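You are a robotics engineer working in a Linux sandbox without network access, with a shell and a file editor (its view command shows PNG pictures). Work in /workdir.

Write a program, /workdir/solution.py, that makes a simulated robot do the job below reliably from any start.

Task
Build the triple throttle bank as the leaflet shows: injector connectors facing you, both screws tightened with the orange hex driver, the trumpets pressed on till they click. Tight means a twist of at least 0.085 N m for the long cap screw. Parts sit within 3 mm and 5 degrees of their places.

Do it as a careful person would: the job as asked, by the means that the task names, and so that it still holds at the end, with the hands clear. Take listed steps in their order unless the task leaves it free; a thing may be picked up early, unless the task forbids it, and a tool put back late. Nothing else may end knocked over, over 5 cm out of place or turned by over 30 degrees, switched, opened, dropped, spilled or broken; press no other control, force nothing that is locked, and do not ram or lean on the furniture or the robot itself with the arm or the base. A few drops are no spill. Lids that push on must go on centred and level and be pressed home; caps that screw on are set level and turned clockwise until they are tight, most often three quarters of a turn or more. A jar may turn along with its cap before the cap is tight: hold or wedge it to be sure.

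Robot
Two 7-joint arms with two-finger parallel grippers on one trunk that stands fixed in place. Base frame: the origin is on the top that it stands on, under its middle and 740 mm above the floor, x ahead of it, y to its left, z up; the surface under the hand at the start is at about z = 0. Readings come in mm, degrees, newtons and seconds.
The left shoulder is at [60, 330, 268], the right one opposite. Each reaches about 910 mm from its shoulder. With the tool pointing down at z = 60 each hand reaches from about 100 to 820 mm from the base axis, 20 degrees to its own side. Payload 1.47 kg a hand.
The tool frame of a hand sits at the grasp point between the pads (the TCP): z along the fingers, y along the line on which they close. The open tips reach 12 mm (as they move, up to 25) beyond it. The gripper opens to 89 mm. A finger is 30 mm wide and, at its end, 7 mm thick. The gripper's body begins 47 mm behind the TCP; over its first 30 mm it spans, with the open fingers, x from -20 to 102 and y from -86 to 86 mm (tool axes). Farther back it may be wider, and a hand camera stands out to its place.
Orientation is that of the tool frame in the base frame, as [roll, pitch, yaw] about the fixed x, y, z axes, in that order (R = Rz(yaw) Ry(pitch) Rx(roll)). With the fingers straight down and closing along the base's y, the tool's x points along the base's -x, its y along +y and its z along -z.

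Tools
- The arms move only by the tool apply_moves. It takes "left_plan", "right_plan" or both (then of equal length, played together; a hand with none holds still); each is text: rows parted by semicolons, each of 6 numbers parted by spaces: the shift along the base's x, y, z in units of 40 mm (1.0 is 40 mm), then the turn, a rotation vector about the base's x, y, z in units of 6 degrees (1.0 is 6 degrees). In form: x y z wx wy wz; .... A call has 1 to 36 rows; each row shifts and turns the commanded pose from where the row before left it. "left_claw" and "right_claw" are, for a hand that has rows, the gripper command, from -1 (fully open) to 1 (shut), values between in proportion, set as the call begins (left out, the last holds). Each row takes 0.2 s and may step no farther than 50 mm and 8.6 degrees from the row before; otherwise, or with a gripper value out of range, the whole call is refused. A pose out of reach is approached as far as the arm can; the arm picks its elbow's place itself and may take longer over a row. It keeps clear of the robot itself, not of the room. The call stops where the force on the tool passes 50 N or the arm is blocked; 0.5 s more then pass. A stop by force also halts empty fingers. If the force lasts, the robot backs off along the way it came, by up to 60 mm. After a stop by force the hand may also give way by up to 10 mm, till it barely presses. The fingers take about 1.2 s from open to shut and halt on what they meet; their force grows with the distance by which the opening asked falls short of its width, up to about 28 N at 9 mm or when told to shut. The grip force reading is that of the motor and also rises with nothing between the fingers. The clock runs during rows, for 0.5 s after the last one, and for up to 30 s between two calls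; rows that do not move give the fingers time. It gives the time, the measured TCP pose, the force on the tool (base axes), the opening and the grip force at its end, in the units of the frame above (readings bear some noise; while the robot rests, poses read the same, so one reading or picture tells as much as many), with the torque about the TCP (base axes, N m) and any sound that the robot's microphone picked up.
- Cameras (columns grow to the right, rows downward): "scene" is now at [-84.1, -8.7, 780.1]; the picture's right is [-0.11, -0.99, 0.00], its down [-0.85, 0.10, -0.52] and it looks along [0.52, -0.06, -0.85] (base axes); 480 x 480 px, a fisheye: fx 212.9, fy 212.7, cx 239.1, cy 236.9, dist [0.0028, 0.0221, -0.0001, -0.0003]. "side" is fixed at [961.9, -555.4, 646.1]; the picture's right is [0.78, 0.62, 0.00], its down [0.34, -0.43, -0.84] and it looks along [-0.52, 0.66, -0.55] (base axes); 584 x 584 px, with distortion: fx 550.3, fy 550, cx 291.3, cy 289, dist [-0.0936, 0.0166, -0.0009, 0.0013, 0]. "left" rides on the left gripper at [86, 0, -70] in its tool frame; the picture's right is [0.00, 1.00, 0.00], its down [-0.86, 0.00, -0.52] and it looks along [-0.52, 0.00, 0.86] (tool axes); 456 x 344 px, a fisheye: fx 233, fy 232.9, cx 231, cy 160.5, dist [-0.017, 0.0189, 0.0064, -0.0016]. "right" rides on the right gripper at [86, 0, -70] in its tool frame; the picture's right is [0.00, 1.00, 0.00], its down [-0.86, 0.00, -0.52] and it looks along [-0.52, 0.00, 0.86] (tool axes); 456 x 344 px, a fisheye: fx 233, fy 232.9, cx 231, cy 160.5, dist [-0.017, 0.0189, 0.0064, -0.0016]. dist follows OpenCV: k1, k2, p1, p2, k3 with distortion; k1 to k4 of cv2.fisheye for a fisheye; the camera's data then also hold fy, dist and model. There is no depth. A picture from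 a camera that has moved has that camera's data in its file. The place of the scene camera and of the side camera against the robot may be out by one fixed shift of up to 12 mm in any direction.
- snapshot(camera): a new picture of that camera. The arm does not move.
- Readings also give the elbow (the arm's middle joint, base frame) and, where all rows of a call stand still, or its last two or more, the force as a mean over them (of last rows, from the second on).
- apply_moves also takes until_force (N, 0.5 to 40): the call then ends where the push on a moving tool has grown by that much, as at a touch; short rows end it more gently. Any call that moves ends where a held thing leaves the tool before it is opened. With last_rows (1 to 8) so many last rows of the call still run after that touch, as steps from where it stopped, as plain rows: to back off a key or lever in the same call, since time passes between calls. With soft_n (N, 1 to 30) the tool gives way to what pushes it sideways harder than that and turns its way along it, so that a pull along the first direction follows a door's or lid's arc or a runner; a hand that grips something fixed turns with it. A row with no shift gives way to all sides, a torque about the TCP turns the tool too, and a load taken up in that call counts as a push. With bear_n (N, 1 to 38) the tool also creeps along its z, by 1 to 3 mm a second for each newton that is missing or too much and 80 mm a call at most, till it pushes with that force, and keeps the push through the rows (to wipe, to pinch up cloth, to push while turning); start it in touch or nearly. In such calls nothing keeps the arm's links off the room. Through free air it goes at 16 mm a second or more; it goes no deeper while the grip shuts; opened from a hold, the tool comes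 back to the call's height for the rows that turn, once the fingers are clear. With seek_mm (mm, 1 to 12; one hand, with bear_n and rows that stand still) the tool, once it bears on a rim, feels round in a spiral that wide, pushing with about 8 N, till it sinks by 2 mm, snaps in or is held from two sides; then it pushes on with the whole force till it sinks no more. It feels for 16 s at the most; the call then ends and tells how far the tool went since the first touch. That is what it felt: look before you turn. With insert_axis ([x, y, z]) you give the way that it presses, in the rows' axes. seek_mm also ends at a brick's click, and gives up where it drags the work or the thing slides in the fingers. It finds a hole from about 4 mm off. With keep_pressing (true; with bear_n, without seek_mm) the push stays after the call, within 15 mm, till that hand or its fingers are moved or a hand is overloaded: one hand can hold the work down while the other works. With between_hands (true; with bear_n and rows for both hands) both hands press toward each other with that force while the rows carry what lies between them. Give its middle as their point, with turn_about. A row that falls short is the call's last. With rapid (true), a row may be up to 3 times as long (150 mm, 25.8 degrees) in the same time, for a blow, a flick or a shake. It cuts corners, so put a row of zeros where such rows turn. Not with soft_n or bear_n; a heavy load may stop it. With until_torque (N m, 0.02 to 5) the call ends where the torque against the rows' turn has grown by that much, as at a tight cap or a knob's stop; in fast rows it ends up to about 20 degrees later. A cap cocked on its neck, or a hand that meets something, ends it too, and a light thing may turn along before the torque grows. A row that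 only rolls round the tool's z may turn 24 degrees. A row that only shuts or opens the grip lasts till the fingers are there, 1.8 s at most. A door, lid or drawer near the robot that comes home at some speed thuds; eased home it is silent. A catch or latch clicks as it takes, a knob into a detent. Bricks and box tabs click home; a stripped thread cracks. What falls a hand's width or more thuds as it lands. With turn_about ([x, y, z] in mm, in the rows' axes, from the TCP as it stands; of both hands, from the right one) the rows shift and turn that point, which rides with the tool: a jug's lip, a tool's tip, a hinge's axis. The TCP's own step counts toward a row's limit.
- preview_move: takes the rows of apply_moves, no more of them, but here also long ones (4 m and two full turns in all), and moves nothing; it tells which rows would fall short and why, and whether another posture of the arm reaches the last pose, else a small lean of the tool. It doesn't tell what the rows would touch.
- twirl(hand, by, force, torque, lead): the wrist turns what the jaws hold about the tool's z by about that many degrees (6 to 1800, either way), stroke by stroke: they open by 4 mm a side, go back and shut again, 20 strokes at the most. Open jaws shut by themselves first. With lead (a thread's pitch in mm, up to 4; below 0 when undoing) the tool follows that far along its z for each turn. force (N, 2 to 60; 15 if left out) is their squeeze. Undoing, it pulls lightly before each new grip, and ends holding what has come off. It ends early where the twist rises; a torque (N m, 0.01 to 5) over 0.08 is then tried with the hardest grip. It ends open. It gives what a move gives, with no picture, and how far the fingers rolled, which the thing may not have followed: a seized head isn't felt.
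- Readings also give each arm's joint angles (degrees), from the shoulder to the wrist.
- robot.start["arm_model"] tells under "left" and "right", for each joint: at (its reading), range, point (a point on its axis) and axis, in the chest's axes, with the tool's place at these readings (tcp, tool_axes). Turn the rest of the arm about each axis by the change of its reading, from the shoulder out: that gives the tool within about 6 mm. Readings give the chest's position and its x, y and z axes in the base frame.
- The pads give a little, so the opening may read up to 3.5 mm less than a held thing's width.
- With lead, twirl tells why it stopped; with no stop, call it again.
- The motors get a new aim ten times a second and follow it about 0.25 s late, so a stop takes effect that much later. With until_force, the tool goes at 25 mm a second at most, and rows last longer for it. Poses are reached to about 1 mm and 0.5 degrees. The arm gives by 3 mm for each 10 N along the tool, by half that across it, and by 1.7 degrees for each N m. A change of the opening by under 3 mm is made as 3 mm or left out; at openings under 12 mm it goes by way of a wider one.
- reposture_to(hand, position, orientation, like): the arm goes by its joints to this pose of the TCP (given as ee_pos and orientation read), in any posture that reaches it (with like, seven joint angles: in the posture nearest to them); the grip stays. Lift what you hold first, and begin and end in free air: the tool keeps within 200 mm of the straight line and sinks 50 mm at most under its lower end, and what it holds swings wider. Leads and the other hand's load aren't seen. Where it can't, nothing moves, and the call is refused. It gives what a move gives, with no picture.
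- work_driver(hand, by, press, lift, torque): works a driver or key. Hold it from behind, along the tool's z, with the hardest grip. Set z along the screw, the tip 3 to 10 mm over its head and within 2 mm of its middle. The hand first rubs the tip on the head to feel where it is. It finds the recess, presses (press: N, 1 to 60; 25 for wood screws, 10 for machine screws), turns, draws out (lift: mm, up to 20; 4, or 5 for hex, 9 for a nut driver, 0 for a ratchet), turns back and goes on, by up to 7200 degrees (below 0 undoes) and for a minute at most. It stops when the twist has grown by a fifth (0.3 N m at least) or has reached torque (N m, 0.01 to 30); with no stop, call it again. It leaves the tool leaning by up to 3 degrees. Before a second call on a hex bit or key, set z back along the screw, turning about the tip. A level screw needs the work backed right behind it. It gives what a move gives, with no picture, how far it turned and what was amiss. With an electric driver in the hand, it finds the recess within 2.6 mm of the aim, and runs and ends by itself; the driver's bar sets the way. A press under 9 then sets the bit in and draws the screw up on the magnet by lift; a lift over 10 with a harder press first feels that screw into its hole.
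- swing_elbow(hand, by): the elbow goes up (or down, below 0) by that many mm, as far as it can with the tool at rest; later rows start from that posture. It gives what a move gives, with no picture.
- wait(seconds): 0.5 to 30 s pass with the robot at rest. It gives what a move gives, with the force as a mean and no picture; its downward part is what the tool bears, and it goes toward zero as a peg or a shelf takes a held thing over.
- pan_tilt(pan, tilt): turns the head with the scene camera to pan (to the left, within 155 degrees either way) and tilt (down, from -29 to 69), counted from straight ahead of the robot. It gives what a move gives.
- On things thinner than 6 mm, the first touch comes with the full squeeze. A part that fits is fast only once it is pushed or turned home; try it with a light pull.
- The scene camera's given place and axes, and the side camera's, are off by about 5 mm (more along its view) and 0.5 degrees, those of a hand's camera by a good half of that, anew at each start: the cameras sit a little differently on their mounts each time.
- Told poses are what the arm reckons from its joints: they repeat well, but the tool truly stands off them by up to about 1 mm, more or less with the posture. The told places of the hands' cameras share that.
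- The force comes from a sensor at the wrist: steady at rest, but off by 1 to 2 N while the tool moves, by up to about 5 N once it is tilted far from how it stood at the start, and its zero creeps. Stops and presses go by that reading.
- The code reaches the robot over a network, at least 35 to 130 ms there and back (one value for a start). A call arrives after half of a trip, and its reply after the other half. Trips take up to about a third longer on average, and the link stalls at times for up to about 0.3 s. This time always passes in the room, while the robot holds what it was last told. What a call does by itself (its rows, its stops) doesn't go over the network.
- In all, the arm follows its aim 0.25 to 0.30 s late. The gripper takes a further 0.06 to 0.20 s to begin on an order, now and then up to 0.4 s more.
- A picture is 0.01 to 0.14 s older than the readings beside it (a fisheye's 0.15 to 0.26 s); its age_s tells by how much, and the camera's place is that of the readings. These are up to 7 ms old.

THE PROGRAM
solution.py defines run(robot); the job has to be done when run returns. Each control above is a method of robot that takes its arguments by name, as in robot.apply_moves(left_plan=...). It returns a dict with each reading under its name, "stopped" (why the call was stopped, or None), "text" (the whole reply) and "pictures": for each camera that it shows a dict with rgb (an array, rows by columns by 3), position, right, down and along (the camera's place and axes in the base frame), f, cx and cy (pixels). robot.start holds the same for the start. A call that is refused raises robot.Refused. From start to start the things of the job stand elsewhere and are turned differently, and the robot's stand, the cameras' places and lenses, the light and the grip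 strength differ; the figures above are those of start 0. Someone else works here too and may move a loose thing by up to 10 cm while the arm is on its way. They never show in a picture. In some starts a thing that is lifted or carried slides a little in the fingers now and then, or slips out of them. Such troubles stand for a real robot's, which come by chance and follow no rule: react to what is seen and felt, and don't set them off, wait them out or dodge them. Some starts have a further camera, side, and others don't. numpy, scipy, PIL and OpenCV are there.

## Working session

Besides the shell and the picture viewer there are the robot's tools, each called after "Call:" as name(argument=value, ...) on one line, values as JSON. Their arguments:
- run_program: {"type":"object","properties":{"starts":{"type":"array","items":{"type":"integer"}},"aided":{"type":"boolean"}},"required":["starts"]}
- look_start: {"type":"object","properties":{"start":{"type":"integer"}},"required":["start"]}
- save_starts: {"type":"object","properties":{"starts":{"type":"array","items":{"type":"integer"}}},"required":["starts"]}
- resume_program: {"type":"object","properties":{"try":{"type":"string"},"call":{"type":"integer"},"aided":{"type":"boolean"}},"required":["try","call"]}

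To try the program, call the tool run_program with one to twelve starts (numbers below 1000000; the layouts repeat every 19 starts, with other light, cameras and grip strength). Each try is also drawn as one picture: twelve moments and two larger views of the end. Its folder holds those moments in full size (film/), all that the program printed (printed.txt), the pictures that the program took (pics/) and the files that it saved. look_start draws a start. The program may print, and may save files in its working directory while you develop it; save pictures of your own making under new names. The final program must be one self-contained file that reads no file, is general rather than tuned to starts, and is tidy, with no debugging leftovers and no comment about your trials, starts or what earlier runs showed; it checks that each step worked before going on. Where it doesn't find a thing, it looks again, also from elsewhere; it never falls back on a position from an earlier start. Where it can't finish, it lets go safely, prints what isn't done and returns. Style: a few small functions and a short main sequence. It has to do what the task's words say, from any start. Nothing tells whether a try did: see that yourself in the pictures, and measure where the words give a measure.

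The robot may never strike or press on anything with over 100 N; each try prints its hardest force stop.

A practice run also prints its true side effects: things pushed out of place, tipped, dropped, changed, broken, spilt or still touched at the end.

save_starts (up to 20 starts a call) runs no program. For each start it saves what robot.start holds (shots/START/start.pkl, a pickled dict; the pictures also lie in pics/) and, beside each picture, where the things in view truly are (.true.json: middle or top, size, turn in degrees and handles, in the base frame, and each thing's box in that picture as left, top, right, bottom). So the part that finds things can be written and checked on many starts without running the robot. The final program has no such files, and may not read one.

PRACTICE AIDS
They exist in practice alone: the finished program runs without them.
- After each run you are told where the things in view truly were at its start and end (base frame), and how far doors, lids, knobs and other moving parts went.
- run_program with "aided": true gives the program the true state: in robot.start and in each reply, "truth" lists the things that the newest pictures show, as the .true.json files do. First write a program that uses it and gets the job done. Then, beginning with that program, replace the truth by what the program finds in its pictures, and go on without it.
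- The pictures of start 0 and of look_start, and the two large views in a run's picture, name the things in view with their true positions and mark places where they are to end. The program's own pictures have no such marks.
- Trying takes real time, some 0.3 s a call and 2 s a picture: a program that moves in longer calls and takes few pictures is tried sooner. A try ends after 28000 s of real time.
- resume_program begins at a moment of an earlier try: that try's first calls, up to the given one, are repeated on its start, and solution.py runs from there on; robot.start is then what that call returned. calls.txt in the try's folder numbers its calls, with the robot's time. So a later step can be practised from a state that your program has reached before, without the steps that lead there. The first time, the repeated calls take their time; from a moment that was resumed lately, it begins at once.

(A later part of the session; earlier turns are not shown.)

Call:
run_program(starts=[0,1,2,3,5,6,7,10,13,14,15,18])

```text
start 0: the program ran to its end; ended at 27 s after 18 calls; force stops 0; side effects: none; picture: runs/009_start0/film.png
truly, at the start (base frame, mm): seat seal middle [520.0, -141.0, 6.0], turned 170.0 degrees; rail injector middle [486.0, -298.0, 34.0], turned 125.0 degrees; seat seal middle [526.0, -53.0, 6.0], turned -125.0 degrees; rail injector middle [448.0, -90.0, 34.0], turned 101.0 degrees; seat seal middle [607.0, -121.0, 6.0], turned 161.0 degrees; rail injector middle [300.0, -252.0, 34.0], turned -69.0 degrees; rail spacer middle [560.0, 48.0, 15.0], turned -28.0 degrees; rail spacer middle [385.0, -102.0, 15.0], turned -65.0 degrees; fuel rail middle [617.0, 83.0, 16.0], turned 91.0 degrees; long cap screw middle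 [490.0, 303.0, 30.0], turned 90.0 degrees; long cap screw middle [490.0, 347.0, 30.0], turned 90.0 degrees; intake trumpet middle [409.0, 280.0, 23.0], turned 95.0 degrees; intake trumpet middle [471.0, 534.0, 23.0], turned 142.0 degrees; intake trumpet middle [527.0, 221.0, 23.0], turned -44.0 degrees; triple bank leaflet middle [227.0, 3.0, 133.0], turned 83.0 degrees; large hex driver middle [570.0, 425.0, 80.0], turned 90.0 degrees
truly, at the end (base frame, mm): seat seal middle [520.0, -141.0, 6.0], turned 170.0 degrees; rail injector middle [486.0, -298.0, 34.0], turned 125.0 degrees; seat seal middle [526.0, -53.0, 6.0], turned -125.0 degrees; rail injector middle [448.0, -90.0, 34.0], turned 101.0 degrees; seat seal middle [607.0, -121.0, 6.0], turned 161.0 degrees; rail injector middle [300.0, -252.0, 34.0], turned -69.0 degrees; rail spacer middle [560.0, 48.0, 15.0], turned -28.0 degrees; rail spacer middle [385.0, -102.0, 15.0], turned -65.0 degrees; fuel rail middle [617.0, 83.0, 16.0], turned 91.0 degrees; long cap screw middle [490.0, 303.0, 30.0], turned 90.0 degrees; long cap screw middle [490.0, 347.0, 30.0], turned 90.0 degrees; intake trumpet middle [409.0, 280.0, 23.0], turned 95.0 degrees; intake trumpet middle [471.0, 534.0, 23.0], turned 142.0 degrees; intake trumpet middle [527.0, 221.0, 23.0], turned -44.0 degrees; triple bank leaflet middle [227.0, 3.0, 133.0], turned 83.0 degrees; large hex driver middle [570.0, 425.0, 80.0], turned 90.0 degrees

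start 1: the program ran to its end; ended at 24 s after 18 calls; force stops 0; side effects: none; picture: runs/009_start1/film.png
truly, at the start (base frame, mm): seat seal middle [559.0, -392.0, 6.0], turned -163.0 degrees; rail injector middle [199.0, -340.0, 34.0], turned -175.0 degrees; seat seal middle [447.0, -214.0, 6.0], turned -64.0 degrees; rail injector middle [353.0, -325.0, 34.0], turned 162.0 degrees; seat seal middle [554.0, -96.0, 6.0], turned -162.0 degrees; rail injector middle [529.0, -513.0, 34.0], turned 79.0 degrees; rail spacer middle [588.0, -13.0, 15.0], turned 142.0 degrees; rail spacer middle [437.0, -439.0, 15.0], turned 24.0 degrees; fuel rail middle [497.0, 147.0, 16.0], turned 176.0 degrees; long cap screw middle [490.0, 203.0, 30.0], turned 90.0 degrees; long cap screw middle [490.0, 247.0, 30.0], turned 90.0 degrees; intake trumpet middle [333.0, -104.0, 23.0], turned 3.0 degrees; intake trumpet middle [405.0, 250.0, 23.0], turned -159.0 degrees; intake trumpet middle [241.0, 312.0, 23.0], turned 142.0 degrees; large hex driver middle [570.0, 325.0, 80.0], turned 90.0 degrees; triple bank leaflet middle [162.0, -16.0, 133.0], turned 89.0 degrees
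truly, at the end (base frame, mm): seat seal middle [559.0, -392.0, 6.0], turned -163.0 degrees; rail injector middle [199.0, -340.0, 34.0], turned -175.0 degrees; seat seal middle [447.0, -214.0, 6.0], turned -64.0 degrees; rail injector middle [353.0, -325.0, 34.0], turned 162.0 degrees; seat seal middle [554.0, -96.0, 6.0], turned -162.0 degrees; rail injector middle [529.0, -513.0, 34.0], turned 79.0 degrees; rail spacer middle [588.0, -13.0, 15.0], turned 142.0 degrees; rail spacer middle [437.0, -439.0, 15.0], turned 24.0 degrees; fuel rail middle [497.0, 147.0, 16.0], turned 176.0 degrees; long cap screw middle [490.0, 203.0, 30.0], turned 90.0 degrees; long cap screw middle [490.0, 247.0, 30.0], turned 90.0 degrees; intake trumpet middle [333.0, -104.0, 23.0], turned 3.0 degrees; intake trumpet middle [405.0, 250.0, 23.0], turned -159.0 degrees; intake trumpet middle [241.0, 312.0, 23.0], turned 142.0 degrees; triple bank leaflet middle [162.0, -16.0, 133.0], turned 89.0 degrees; large hex driver middle [570.0, 325.0, 80.0], turned 90.0 degrees

start 2: the program ran to its end; ended at 26 s after 18 calls; force stops 0; side effects: none; picture: runs/009_start2/film.png
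truly, at the start (base frame, mm): seat seal middle [481.0, -207.0, 6.0], turned 26.0 degrees; rail injector middle [482.0, -442.0, 34.0], turned 102.0 degrees; seat seal middle [616.0, -122.0, 6.0], turned -103.0 degrees; rail injector middle [610.0, -223.0, 34.0], turned 153.0 degrees; seat seal middle [221.0, -348.0, 6.0], turned -172.0 degrees; rail injector middle [299.0, -462.0, 34.0], turned -89.0 degrees; rail spacer middle [581.0, -294.0, 15.0], turned 137.0 degrees; rail spacer middle [526.0, -110.0, 15.0], turned 101.0 degrees; fuel rail middle [604.0, 64.0, 16.0], turned 94.0 degrees; long cap screw middle [490.0, 203.0, 30.0], turned 90.0 degrees; long cap screw middle [490.0, 247.0, 30.0], turned 90.0 degrees; intake trumpet middle [426.0, 152.0, 23.0], turned -34.0 degrees; intake trumpet middle [285.0, 290.0, 23.0], turned 53.0 degrees; intake trumpet middle [390.0, 268.0, 23.0], turned 78.0 degrees; triple bank leaflet middle [228.0, -74.0, 133.0], turned 97.0 degrees; large hex driver middle [570.0, 325.0, 80.0], turned 90.0 degrees
truly, at the end (base frame, mm): seat seal middle [481.0, -207.0, 6.0], turned 26.0 degrees; rail injector middle [482.0, -442.0, 34.0], turned 102.0 degrees; seat seal middle [616.0, -122.0, 6.0], turned -103.0 degrees; rail injector middle [610.0, -223.0, 34.0], turned 153.0 degrees; seat seal middle [221.0, -348.0, 6.0], turned -172.0 degrees; rail injector middle [299.0, -462.0, 34.0], turned -89.0 degrees; rail spacer middle [581.0, -294.0, 15.0], turned 137.0 degrees; rail spacer middle [526.0, -110.0, 15.0], turned 101.0 degrees; fuel rail middle [604.0, 64.0, 16.0], turned 94.0 degrees; long cap screw middle [490.0, 203.0, 30.0], turned 90.0 degrees; long cap screw middle [490.0, 247.0, 30.0], turned 90.0 degrees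; intake trumpet middle [426.0, 152.0, 23.0], turned -34.0 degrees; intake trumpet middle [285.0, 290.0, 23.0], turned 53.0 degrees; intake trumpet middle [390.0, 268.0, 23.0], turned 78.0 degrees; triple bank leaflet middle [228.0, -74.0, 133.0], turned 97.0 degrees; large hex driver middle [570.0, 325.0, 80.0], turned 90.0 degrees

start 3: the program ran to its end; ended at 27 s after 18 calls; force stops 0; side effects: none; picture: runs/009_start3/film.png
truly, at the start (base frame, mm): seat seal middle [451.0, -241.0, 6.0], turned 105.0 degrees; rail injector middle [497.0, -150.0, 34.0], turned -72.0 degrees; seat seal middle [587.0, -240.0, 6.0], turned 65.0 degrees; rail injector middle [539.0, -432.0, 34.0], turned -89.0 degrees; seat seal middle [345.0, -168.0, 6.0], turned -84.0 degrees; rail injector middle [538.0, -200.0, 34.0], turned 153.0 degrees; rail spacer middle [505.0, 16.0, 15.0], turned -158.0 degrees; rail spacer middle [457.0, -200.0, 15.0], turned 83.0 degrees; fuel rail middle [593.0, 4.0, 16.0], turned 101.0 degrees; long cap screw middle [490.0, 203.0, 30.0], turned 90.0 degrees; long cap screw middle [490.0, 247.0, 30.0], turned 90.0 degrees; intake trumpet middle [480.0, 342.0, 23.0], turned -141.0 degrees; intake trumpet middle [315.0, 335.0, 23.0], turned -102.0 degrees; intake trumpet middle [569.0, 183.0, 23.0], turned -147.0 degrees; large hex driver middle [570.0, 325.0, 80.0], turned 90.0 degrees; triple bank leaflet middle [195.0, 41.0, 133.0], turned 97.0 degrees
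truly, at the end (base frame, mm): seat seal middle [451.0, -241.0, 6.0], turned 105.0 degrees; rail injector middle [497.0, -150.0, 34.0], turned -72.0 degrees; seat seal middle [587.0, -240.0, 6.0], turned 65.0 degrees; rail injector middle [539.0, -432.0, 34.0], turned -89.0 degrees; seat seal middle [345.0, -168.0, 6.0], turned -84.0 degrees; rail injector middle [538.0, -200.0, 34.0], turned 153.0 degrees; rail spacer middle [505.0, 16.0, 15.0], turned -158.0 degrees; rail spacer middle [457.0, -200.0, 15.0], turned 83.0 degrees; fuel rail middle [593.0, 4.0, 16.0], turned 101.0 degrees; long cap screw middle [490.0, 203.0, 30.0], turned 90.0 degrees; long cap screw middle [490.0, 247.0, 30.0], turned 90.0 degrees; intake trumpet middle [480.0, 342.0, 23.0], turned -141.0 degrees; intake trumpet middle [315.0, 335.0, 23.0], turned -102.0 degrees; intake trumpet middle [569.0, 183.0, 23.0], turned -147.0 degrees; triple bank leaflet middle [203.0, 46.0, 133.0], turned 94.0 degrees; large hex driver middle [570.0, 325.0, 80.0], turned 90.0 degrees

start 5: the program ran to its end; ended at 29 s after 18 calls; force stops 0; side effects: none; picture: runs/009_start5/film.png
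truly, at the start (base frame, mm): seat seal middle [506.0, -397.0, 6.0], turned -49.0 degrees; rail injector middle [281.0, -400.0, 34.0], turned -73.0 degrees; seat seal middle [351.0, -201.0, 6.0], turned -155.0 degrees; rail injector middle [624.0, -197.0, 34.0], turned 44.0 degrees; seat seal middle [464.0, -216.0, 6.0], turned 120.0 degrees; rail injector middle [641.0, -274.0, 34.0], turned 45.0 degrees; rail spacer middle [350.0, -127.0, 15.0], turned -24.0 degrees; rail spacer middle [566.0, -124.0, 15.0], turned -37.0 degrees; fuel rail middle [577.0, 118.0, 16.0], turned 89.0 degrees; long cap screw middle [490.0, 203.0, 30.0], turned 90.0 degrees; long cap screw middle [490.0, 247.0, 30.0], turned 90.0 degrees; intake trumpet middle [374.0, 207.0, 23.0], turned 112.0 degrees; intake trumpet middle [507.0, 426.0, 23.0], turned -104.0 degrees; intake trumpet middle [289.0, 310.0, 23.0], turned -126.0 degrees; triple bank leaflet middle [189.0, -32.0, 133.0], turned 94.0 degrees; large hex driver middle [570.0, 325.0, 80.0], turned 90.0 degrees
truly, at the end (base frame, mm): seat seal middle [506.0, -397.0, 6.0], turned -49.0 degrees; rail injector middle [281.0, -400.0, 34.0], turned -73.0 degrees; seat seal middle [351.0, -201.0, 6.0], turned -155.0 degrees; rail injector middle [624.0, -197.0, 34.0], turned 44.0 degrees; seat seal middle [464.0, -216.0, 6.0], turned 120.0 degrees; rail injector middle [641.0, -274.0, 34.0], turned 45.0 degrees; rail spacer middle [350.0, -127.0, 15.0], turned -24.0 degrees; rail spacer middle [566.0, -124.0, 15.0], turned -37.0 degrees; fuel rail middle [577.0, 118.0, 16.0], turned 89.0 degrees; long cap screw middle [490.0, 203.0, 30.0], turned 90.0 degrees; long cap screw middle [490.0, 247.0, 30.0], turned 90.0 degrees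; intake trumpet middle [374.0, 207.0, 23.0], turned 112.0 degrees; intake trumpet middle [507.0, 426.0, 23.0], turned -104.0 degrees; intake trumpet middle [289.0, 310.0, 23.0], turned -126.0 degrees; triple bank leaflet middle [189.0, -32.0, 133.0], turned 94.0 degrees; large hex driver middle [570.0, 325.0, 80.0], turned 90.0 degrees

start 6: the program ran to its end; ended at 27 s after 18 calls; force stops 0; side effects: none; picture: runs/009_start6/film.png
truly, at the start (base frame, mm): seat seal middle [489.0, -345.0, 6.0], turned 34.0 degrees; rail injector middle [546.0, -466.0, 34.0], turned -48.0 degrees; seat seal middle [334.0, -172.0, 6.0], turned 129.0 degrees; rail injector middle [544.0, -289.0, 34.0], turned -82.0 degrees; seat seal middle [512.0, -155.0, 6.0], turned -81.0 degrees; rail injector middle [235.0, -394.0, 34.0], turned 27.0 degrees; rail spacer middle [630.0, -274.0, 15.0], turned 156.0 degrees; rail spacer middle [628.0, -543.0, 15.0], turned 171.0 degrees; fuel rail middle [593.0, -117.0, 16.0], turned 84.0 degrees; long cap screw middle [490.0, 103.0, 30.0], turned 90.0 degrees; long cap screw middle [490.0, 147.0, 30.0], turned 90.0 degrees; intake trumpet middle [415.0, 50.0, 23.0], turned 82.0 degrees; intake trumpet middle [580.0, 66.0, 23.0], turned 73.0 degrees; intake trumpet middle [391.0, 228.0, 23.0], turned 62.0 degrees; large hex driver middle [570.0, 225.0, 80.0], turned 90.0 degrees; triple bank leaflet middle [169.0, -34.0, 133.0], turned 94.0 degrees
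truly, at the end (base frame, mm): seat seal middle [489.0, -345.0, 6.0], turned 34.0 degrees; rail injector middle [546.0, -466.0, 34.0], turned -48.0 degrees; seat seal middle [334.0, -172.0, 6.0], turned 129.0 degrees; rail injector middle [544.0, -289.0, 34.0], turned -82.0 degrees; seat seal middle [512.0, -155.0, 6.0], turned -81.0 degrees; rail injector middle [235.0, -394.0, 34.0], turned 27.0 degrees; rail spacer middle [630.0, -274.0, 15.0], turned 156.0 degrees; rail spacer middle [628.0, -543.0, 15.0], turned 171.0 degrees; fuel rail middle [593.0, -117.0, 16.0], turned 84.0 degrees; long cap screw middle [490.0, 103.0, 30.0], turned 90.0 degrees; long cap screw middle [490.0, 147.0, 30.0], turned 90.0 degrees; intake trumpet middle [415.0, 50.0, 23.0], turned 82.0 degrees; intake trumpet middle [580.0, 66.0, 23.0], turned 73.0 degrees; intake trumpet middle [391.0, 228.0, 23.0], turned 62.0 degrees; large hex driver middle [570.0, 225.0, 80.0], turned 90.0 degrees; triple bank leaflet middle [169.0, -34.0, 133.0], turned 94.0 degrees

start 7: the program ran to its end; ended at 29 s after 18 calls; force stops 0; side effects: none; picture: runs/009_start7/film.png
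truly, at the start (base frame, mm): seat seal middle [610.0, -118.0, 6.0], turned 53.0 degrees; rail injector middle [300.0, -322.0, 34.0], turned 9.0 degrees; seat seal middle [488.0, -360.0, 6.0], turned -12.0 degrees; rail injector middle [545.0, -303.0, 34.0], turned 119.0 degrees; seat seal middle [617.0, 49.0, 6.0], turned 19.0 degrees; rail injector middle [442.0, -244.0, 34.0], turned 71.0 degrees; rail spacer middle [487.0, -278.0, 15.0], turned 38.0 degrees; rail spacer middle [316.0, -110.0, 15.0], turned 173.0 degrees; fuel rail middle [532.0, -44.0, 16.0], turned 83.0 degrees; long cap screw middle [490.0, 203.0, 30.0], turned 90.0 degrees; long cap screw middle [490.0, 247.0, 30.0], turned 90.0 degrees; intake trumpet middle [384.0, 202.0, 23.0], turned 22.0 degrees; intake trumpet middle [276.0, 266.0, 23.0], turned 45.0 degrees; intake trumpet middle [267.0, 416.0, 23.0], turned -137.0 degrees; large hex driver middle [570.0, 325.0, 80.0], turned 90.0 degrees; triple bank leaflet middle [175.0, -36.0, 133.0], turned 86.0 degrees
truly, at the end (base frame, mm): seat seal middle [610.0, -118.0, 6.0], turned 53.0 degrees; rail injector middle [300.0, -322.0, 34.0], turned 9.0 degrees; seat seal middle [488.0, -360.0, 6.0], turned -12.0 degrees; rail injector middle [545.0, -303.0, 34.0], turned 119.0 degrees; seat seal middle [617.0, 49.0, 6.0], turned 19.0 degrees; rail injector middle [442.0, -244.0, 34.0], turned 71.0 degrees; rail spacer middle [487.0, -278.0, 15.0], turned 38.0 degrees; rail spacer middle [316.0, -110.0, 15.0], turned 173.0 degrees; fuel rail middle [532.0, -44.0, 16.0], turned 83.0 degrees; long cap screw middle [490.0, 203.0, 30.0], turned 90.0 degrees; long cap screw middle [490.0, 247.0, 30.0], turned 90.0 degrees; intake trumpet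 middle [384.0, 202.0, 23.0], turned 22.0 degrees; intake trumpet middle [276.0, 266.0, 23.0], turned 45.0 degrees; intake trumpet middle [267.0, 416.0, 23.0], turned -137.0 degrees; triple bank leaflet middle [175.0, -36.0, 133.0], turned 86.0 degrees; large hex driver middle [570.0, 325.0, 80.0], turned 90.0 degrees

start 10: the program ran to its end; ended at 27 s after 18 calls; force stops 0; side effects: none; picture: runs/009_start10/film.png
truly, at the start (base frame, mm): seat seal middle [541.0, -240.0, 6.0], turned -88.0 degrees; rail injector middle [249.0, -178.0, 34.0], turned 154.0 degrees; seat seal middle [193.0, -354.0, 6.0], turned 89.0 degrees; rail injector middle [498.0, -17.0, 34.0], turned -68.0 degrees; seat seal middle [569.0, -290.0, 6.0], turned -114.0 degrees; rail injector middle [300.0, -314.0, 34.0], turned -60.0 degrees; rail spacer middle [573.0, -333.0, 15.0], turned 56.0 degrees; rail spacer middle [501.0, -461.0, 15.0], turned -169.0 degrees; fuel rail middle [604.0, -3.0, 16.0], turned 88.0 degrees; long cap screw middle [490.0, 203.0, 30.0], turned 90.0 degrees; long cap screw middle [490.0, 247.0, 30.0], turned 90.0 degrees; intake trumpet middle [598.0, 170.0, 23.0], turned 25.0 degrees; intake trumpet middle [412.0, 244.0, 23.0], turned 167.0 degrees; intake trumpet middle [361.0, 462.0, 23.0], turned -47.0 degrees; large hex driver middle [570.0, 325.0, 80.0], turned 90.0 degrees; triple bank leaflet middle [232.0, 81.0, 133.0], turned 91.0 degrees
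truly, at the end (base frame, mm): seat seal middle [541.0, -240.0, 6.0], turned -88.0 degrees; rail injector middle [249.0, -178.0, 34.0], turned 154.0 degrees; seat seal middle [193.0, -354.0, 6.0], turned 89.0 degrees; rail injector middle [498.0, -17.0, 34.0], turned -68.0 degrees; seat seal middle [569.0, -290.0, 6.0], turned -114.0 degrees; rail injector middle [300.0, -314.0, 34.0], turned -60.0 degrees; rail spacer middle [573.0, -333.0, 15.0], turned 56.0 degrees; rail spacer middle [501.0, -461.0, 15.0], turned -169.0 degrees; fuel rail middle [604.0, -3.0, 16.0], turned 88.0 degrees; long cap screw middle [490.0, 203.0, 30.0], turned 90.0 degrees; long cap screw middle [490.0, 247.0, 30.0], turned 90.0 degrees; intake trumpet middle [598.0, 170.0, 23.0], turned 25.0 degrees; intake trumpet middle [412.0, 244.0, 23.0], turned 167.0 degrees; intake trumpet middle [361.0, 462.0, 23.0], turned -47.0 degrees; triple bank leaflet middle [232.0, 81.0, 133.0], turned 91.0 degrees; large hex driver middle [570.0, 325.0, 80.0], turned 90.0 degrees

start 13: the program ran to its end; ended at 27 s after 18 calls; force stops 0; side effects: none; picture: runs/009_start13/film.png
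truly, at the start (base frame, mm): seat seal middle [530.0, -576.0, 6.0], turned 18.0 degrees; rail injector middle [323.0, -315.0, 34.0], turned 47.0 degrees; seat seal middle [585.0, -475.0, 6.0], turned -69.0 degrees; rail injector middle [461.0, -440.0, 34.0], turned 32.0 degrees; seat seal middle [305.0, -433.0, 6.0], turned -150.0 degrees; rail injector middle [314.0, -570.0, 34.0], turned 94.0 degrees; rail spacer middle [404.0, -297.0, 15.0], turned 6.0 degrees; rail spacer middle [438.0, -355.0, 15.0], turned 10.0 degrees; fuel rail middle [558.0, -231.0, 16.0], turned 90.0 degrees; long cap screw middle [490.0, 103.0, 30.0], turned 90.0 degrees; long cap screw middle [490.0, 147.0, 30.0], turned 90.0 degrees; intake trumpet middle [531.0, -14.0, 23.0], turned -94.0 degrees; intake trumpet middle [281.0, 233.0, 23.0], turned 37.0 degrees; intake trumpet middle [395.0, 267.0, 23.0], turned 45.0 degrees; triple bank leaflet middle [223.0, -48.0, 133.0], turned 77.0 degrees; large hex driver middle [570.0, 225.0, 80.0], turned 90.0 degrees
truly, at the end (base frame, mm): seat seal middle [530.0, -576.0, 6.0], turned 18.0 degrees; rail injector middle [323.0, -315.0, 34.0], turned 47.0 degrees; seat seal middle [585.0, -475.0, 6.0], turned -69.0 degrees; rail injector middle [461.0, -440.0, 34.0], turned 32.0 degrees; seat seal middle [305.0, -433.0, 6.0], turned -150.0 degrees; rail injector middle [314.0, -570.0, 34.0], turned 94.0 degrees; rail spacer middle [404.0, -297.0, 15.0], turned 6.0 degrees; rail spacer middle [438.0, -355.0, 15.0], turned 10.0 degrees; fuel rail middle [558.0, -231.0, 16.0], turned 90.0 degrees; long cap screw middle [490.0, 103.0, 30.0], turned 90.0 degrees; long cap screw middle [490.0, 147.0, 30.0], turned 90.0 degrees; intake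 trumpet middle [531.0, -14.0, 23.0], turned -94.0 degrees; intake trumpet middle [281.0, 233.0, 23.0], turned 37.0 degrees; intake trumpet middle [395.0, 267.0, 23.0], turned 45.0 degrees; large hex driver middle [570.0, 225.0, 80.0], turned 90.0 degrees; triple bank leaflet middle [223.0, -48.0, 133.0], turned 77.0 degrees

start 14: the program ran to its end; ended at 29 s after 18 calls; force stops 0; side effects: none; picture: runs/009_start14/film.png
truly, at the start (base frame, mm): seat seal middle [537.0, -231.0, 6.0], turned 99.0 degrees; rail injector middle [322.0, -122.0, 34.0], turned 30.0 degrees; seat seal middle [376.0, -95.0, 6.0], turned 104.0 degrees; rail injector middle [261.0, -161.0, 34.0], turned 128.0 degrees; seat seal middle [484.0, -150.0, 6.0], turned 143.0 degrees; rail injector middle [598.0, -126.0, 34.0], turned -127.0 degrees; rail spacer middle [611.0, -297.0, 15.0], turned 122.0 degrees; rail spacer middle [585.0, -63.0, 15.0], turned 104.0 degrees; fuel rail middle [579.0, 101.0, 16.0], turned 69.0 degrees; long cap screw middle [490.0, 303.0, 30.0], turned 90.0 degrees; long cap screw middle [490.0, 347.0, 30.0], turned 90.0 degrees; intake trumpet middle [470.0, 504.0, 23.0], turned -143.0 degrees; intake trumpet middle [415.0, 388.0, 23.0], turned 17.0 degrees; intake trumpet middle [277.0, 415.0, 23.0], turned -94.0 degrees; large hex driver middle [570.0, 425.0, 80.0], turned 90.0 degrees; triple bank leaflet middle [234.0, 134.0, 133.0], turned 89.0 degrees
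truly, at the end (base frame, mm): seat seal middle [537.0, -231.0, 6.0], turned 99.0 degrees; rail injector middle [322.0, -122.0, 34.0], turned 30.0 degrees; seat seal middle [376.0, -95.0, 6.0], turned 104.0 degrees; rail injector middle [261.0, -161.0, 34.0], turned 128.0 degrees; seat seal middle [484.0, -150.0, 6.0], turned 143.0 degrees; rail injector middle [598.0, -126.0, 34.0], turned -127.0 degrees; rail spacer middle [611.0, -297.0, 15.0], turned 122.0 degrees; rail spacer middle [585.0, -63.0, 15.0], turned 104.0 degrees; fuel rail middle [579.0, 101.0, 16.0], turned 69.0 degrees; long cap screw middle [490.0, 303.0, 30.0], turned 90.0 degrees; long cap screw middle [490.0, 347.0, 30.0], turned 90.0 degrees; intake trumpet middle [470.0, 504.0, 23.0], turned -143.0 degrees; intake trumpet middle [415.0, 388.0, 23.0], turned 17.0 degrees; intake trumpet middle [277.0, 415.0, 23.0], turned -94.0 degrees; triple bank leaflet middle [234.0, 134.0, 133.0], turned 89.0 degrees; large hex driver middle [570.0, 425.0, 80.0], turned 90.0 degrees

start 15: the program ran to its end; ended at 26 s after 18 calls; force stops 0; side effects: none; picture: runs/009_start15/film.png
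truly, at the start (base frame, mm): seat seal middle [535.0, -329.0, 6.0], turned 53.0 degrees; rail injector middle [581.0, -427.0, 34.0], turned 16.0 degrees; seat seal middle [341.0, -192.0, 6.0], turned -26.0 degrees; rail injector middle [317.0, -125.0, 34.0], turned -26.0 degrees; seat seal middle [620.0, -309.0, 6.0], turned 159.0 degrees; rail injector middle [537.0, -242.0, 34.0], turned -55.0 degrees; rail spacer middle [232.0, -316.0, 15.0], turned 41.0 degrees; rail spacer middle [466.0, -230.0, 15.0], turned 151.0 degrees; fuel rail middle [556.0, -85.0, 16.0], turned -71.0 degrees; long cap screw middle [490.0, 203.0, 30.0], turned 90.0 degrees; long cap screw middle [490.0, 247.0, 30.0], turned 90.0 degrees; intake trumpet middle [332.0, -36.0, 23.0], turned -132.0 degrees; intake trumpet middle [388.0, 260.0, 23.0], turned 120.0 degrees; intake trumpet middle [504.0, 444.0, 23.0], turned 170.0 degrees; triple bank leaflet middle [163.0, 9.0, 133.0], turned 92.0 degrees; large hex driver middle [570.0, 325.0, 80.0], turned 90.0 degrees
truly, at the end (base frame, mm): seat seal middle [535.0, -329.0, 6.0], turned 53.0 degrees; rail injector middle [581.0, -427.0, 34.0], turned 16.0 degrees; seat seal middle [341.0, -192.0, 6.0], turned -26.0 degrees; rail injector middle [317.0, -125.0, 34.0], turned -26.0 degrees; seat seal middle [620.0, -309.0, 6.0], turned 159.0 degrees; rail injector middle [537.0, -242.0, 34.0], turned -55.0 degrees; rail spacer middle [232.0, -316.0, 15.0], turned 41.0 degrees; rail spacer middle [466.0, -230.0, 15.0], turned 151.0 degrees; fuel rail middle [556.0, -85.0, 16.0], turned -71.0 degrees; long cap screw middle [490.0, 203.0, 30.0], turned 90.0 degrees; long cap screw middle [490.0, 247.0, 30.0], turned 90.0 degrees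; intake trumpet middle [332.0, -36.0, 23.0], turned -132.0 degrees; intake trumpet middle [388.0, 260.0, 23.0], turned 120.0 degrees; intake trumpet middle [504.0, 444.0, 23.0], turned 170.0 degrees; triple bank leaflet middle [174.0, 9.0, 133.0], turned 90.0 degrees; large hex driver middle [570.0, 325.0, 80.0], turned 90.0 degrees

start 18: the program ran to its end; ended at 28 s after 18 calls; force stops 0; side effects: none; picture: runs/009_start18/film.png
truly, at the start (base frame, mm): seat seal middle [480.0, -355.0, 6.0], turned -117.0 degrees; rail injector middle [268.0, -324.0, 34.0], turned 56.0 degrees; seat seal middle [510.0, -78.0, 6.0], turned 61.0 degrees; rail injector middle [487.0, -129.0, 34.0], turned -80.0 degrees; seat seal middle [542.0, 5.0, 6.0], turned 107.0 degrees; rail injector middle [562.0, -125.0, 34.0], turned -136.0 degrees; rail spacer middle [649.0, -146.0, 15.0], turned 131.0 degrees; rail spacer middle [343.0, 38.0, 15.0], turned -61.0 degrees; fuel rail middle [549.0, 165.0, 16.0], turned -54.0 degrees; long cap screw middle [490.0, 303.0, 30.0], turned 90.0 degrees; long cap screw middle [490.0, 347.0, 30.0], turned 90.0 degrees; intake trumpet middle [445.0, 444.0, 23.0], turned -143.0 degrees; intake trumpet middle [355.0, 378.0, 23.0], turned -76.0 degrees; intake trumpet middle [266.0, 402.0, 23.0], turned -162.0 degrees; large hex driver middle [570.0, 425.0, 80.0], turned 90.0 degrees; triple bank leaflet middle [195.0, 65.0, 133.0], turned 91.0 degrees
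truly, at the end (base frame, mm): seat seal middle [480.0, -355.0, 6.0], turned -117.0 degrees; rail injector middle [268.0, -324.0, 34.0], turned 56.0 degrees; seat seal middle [510.0, -78.0, 6.0], turned 61.0 degrees; rail injector middle [487.0, -129.0, 34.0], turned -80.0 degrees; seat seal middle [542.0, 5.0, 6.0], turned 107.0 degrees; rail injector middle [562.0, -125.0, 34.0], turned -136.0 degrees; rail spacer middle [649.0, -146.0, 15.0], turned 131.0 degrees; rail spacer middle [343.0, 38.0, 15.0], turned -61.0 degrees; fuel rail middle [549.0, 165.0, 16.0], turned -54.0 degrees; long cap screw middle [490.0, 303.0, 30.0], turned 90.0 degrees; long cap screw middle [490.0, 347.0, 30.0], turned 90.0 degrees; intake trumpet middle [445.0, 444.0, 23.0], turned -143.0 degrees; intake trumpet middle [355.0, 378.0, 23.0], turned -76.0 degrees; intake trumpet middle [266.0, 402.0, 23.0], turned -162.0 degrees; triple bank leaflet middle [195.0, 65.0, 133.0], turned 91.0 degrees; large hex driver middle [570.0, 425.0, 80.0], turned 90.0 degrees
```

```bash
cd /workdir && ls dev runs my | head -150
```

```text
dev:
__pycache__
exp.py
fitbody.py
mont.py
show.py
t1.py
t2.py
t3.py
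t4.py
vis.py
xlib.py

my:
a.png
b.png
c.png
c003.pkl
leaf.png
m0.png
m1.png
m2.png
m3.png

runs:
002_start0
003_start0
004_start0
005_start17
005_start4
006_start4
007_start4
008_start4
009_start0
009_start1
009_start10
009_start13
009_start14
009_start15
009_start18
009_start2
009_start3
009_start5
009_start6
009_start7
```

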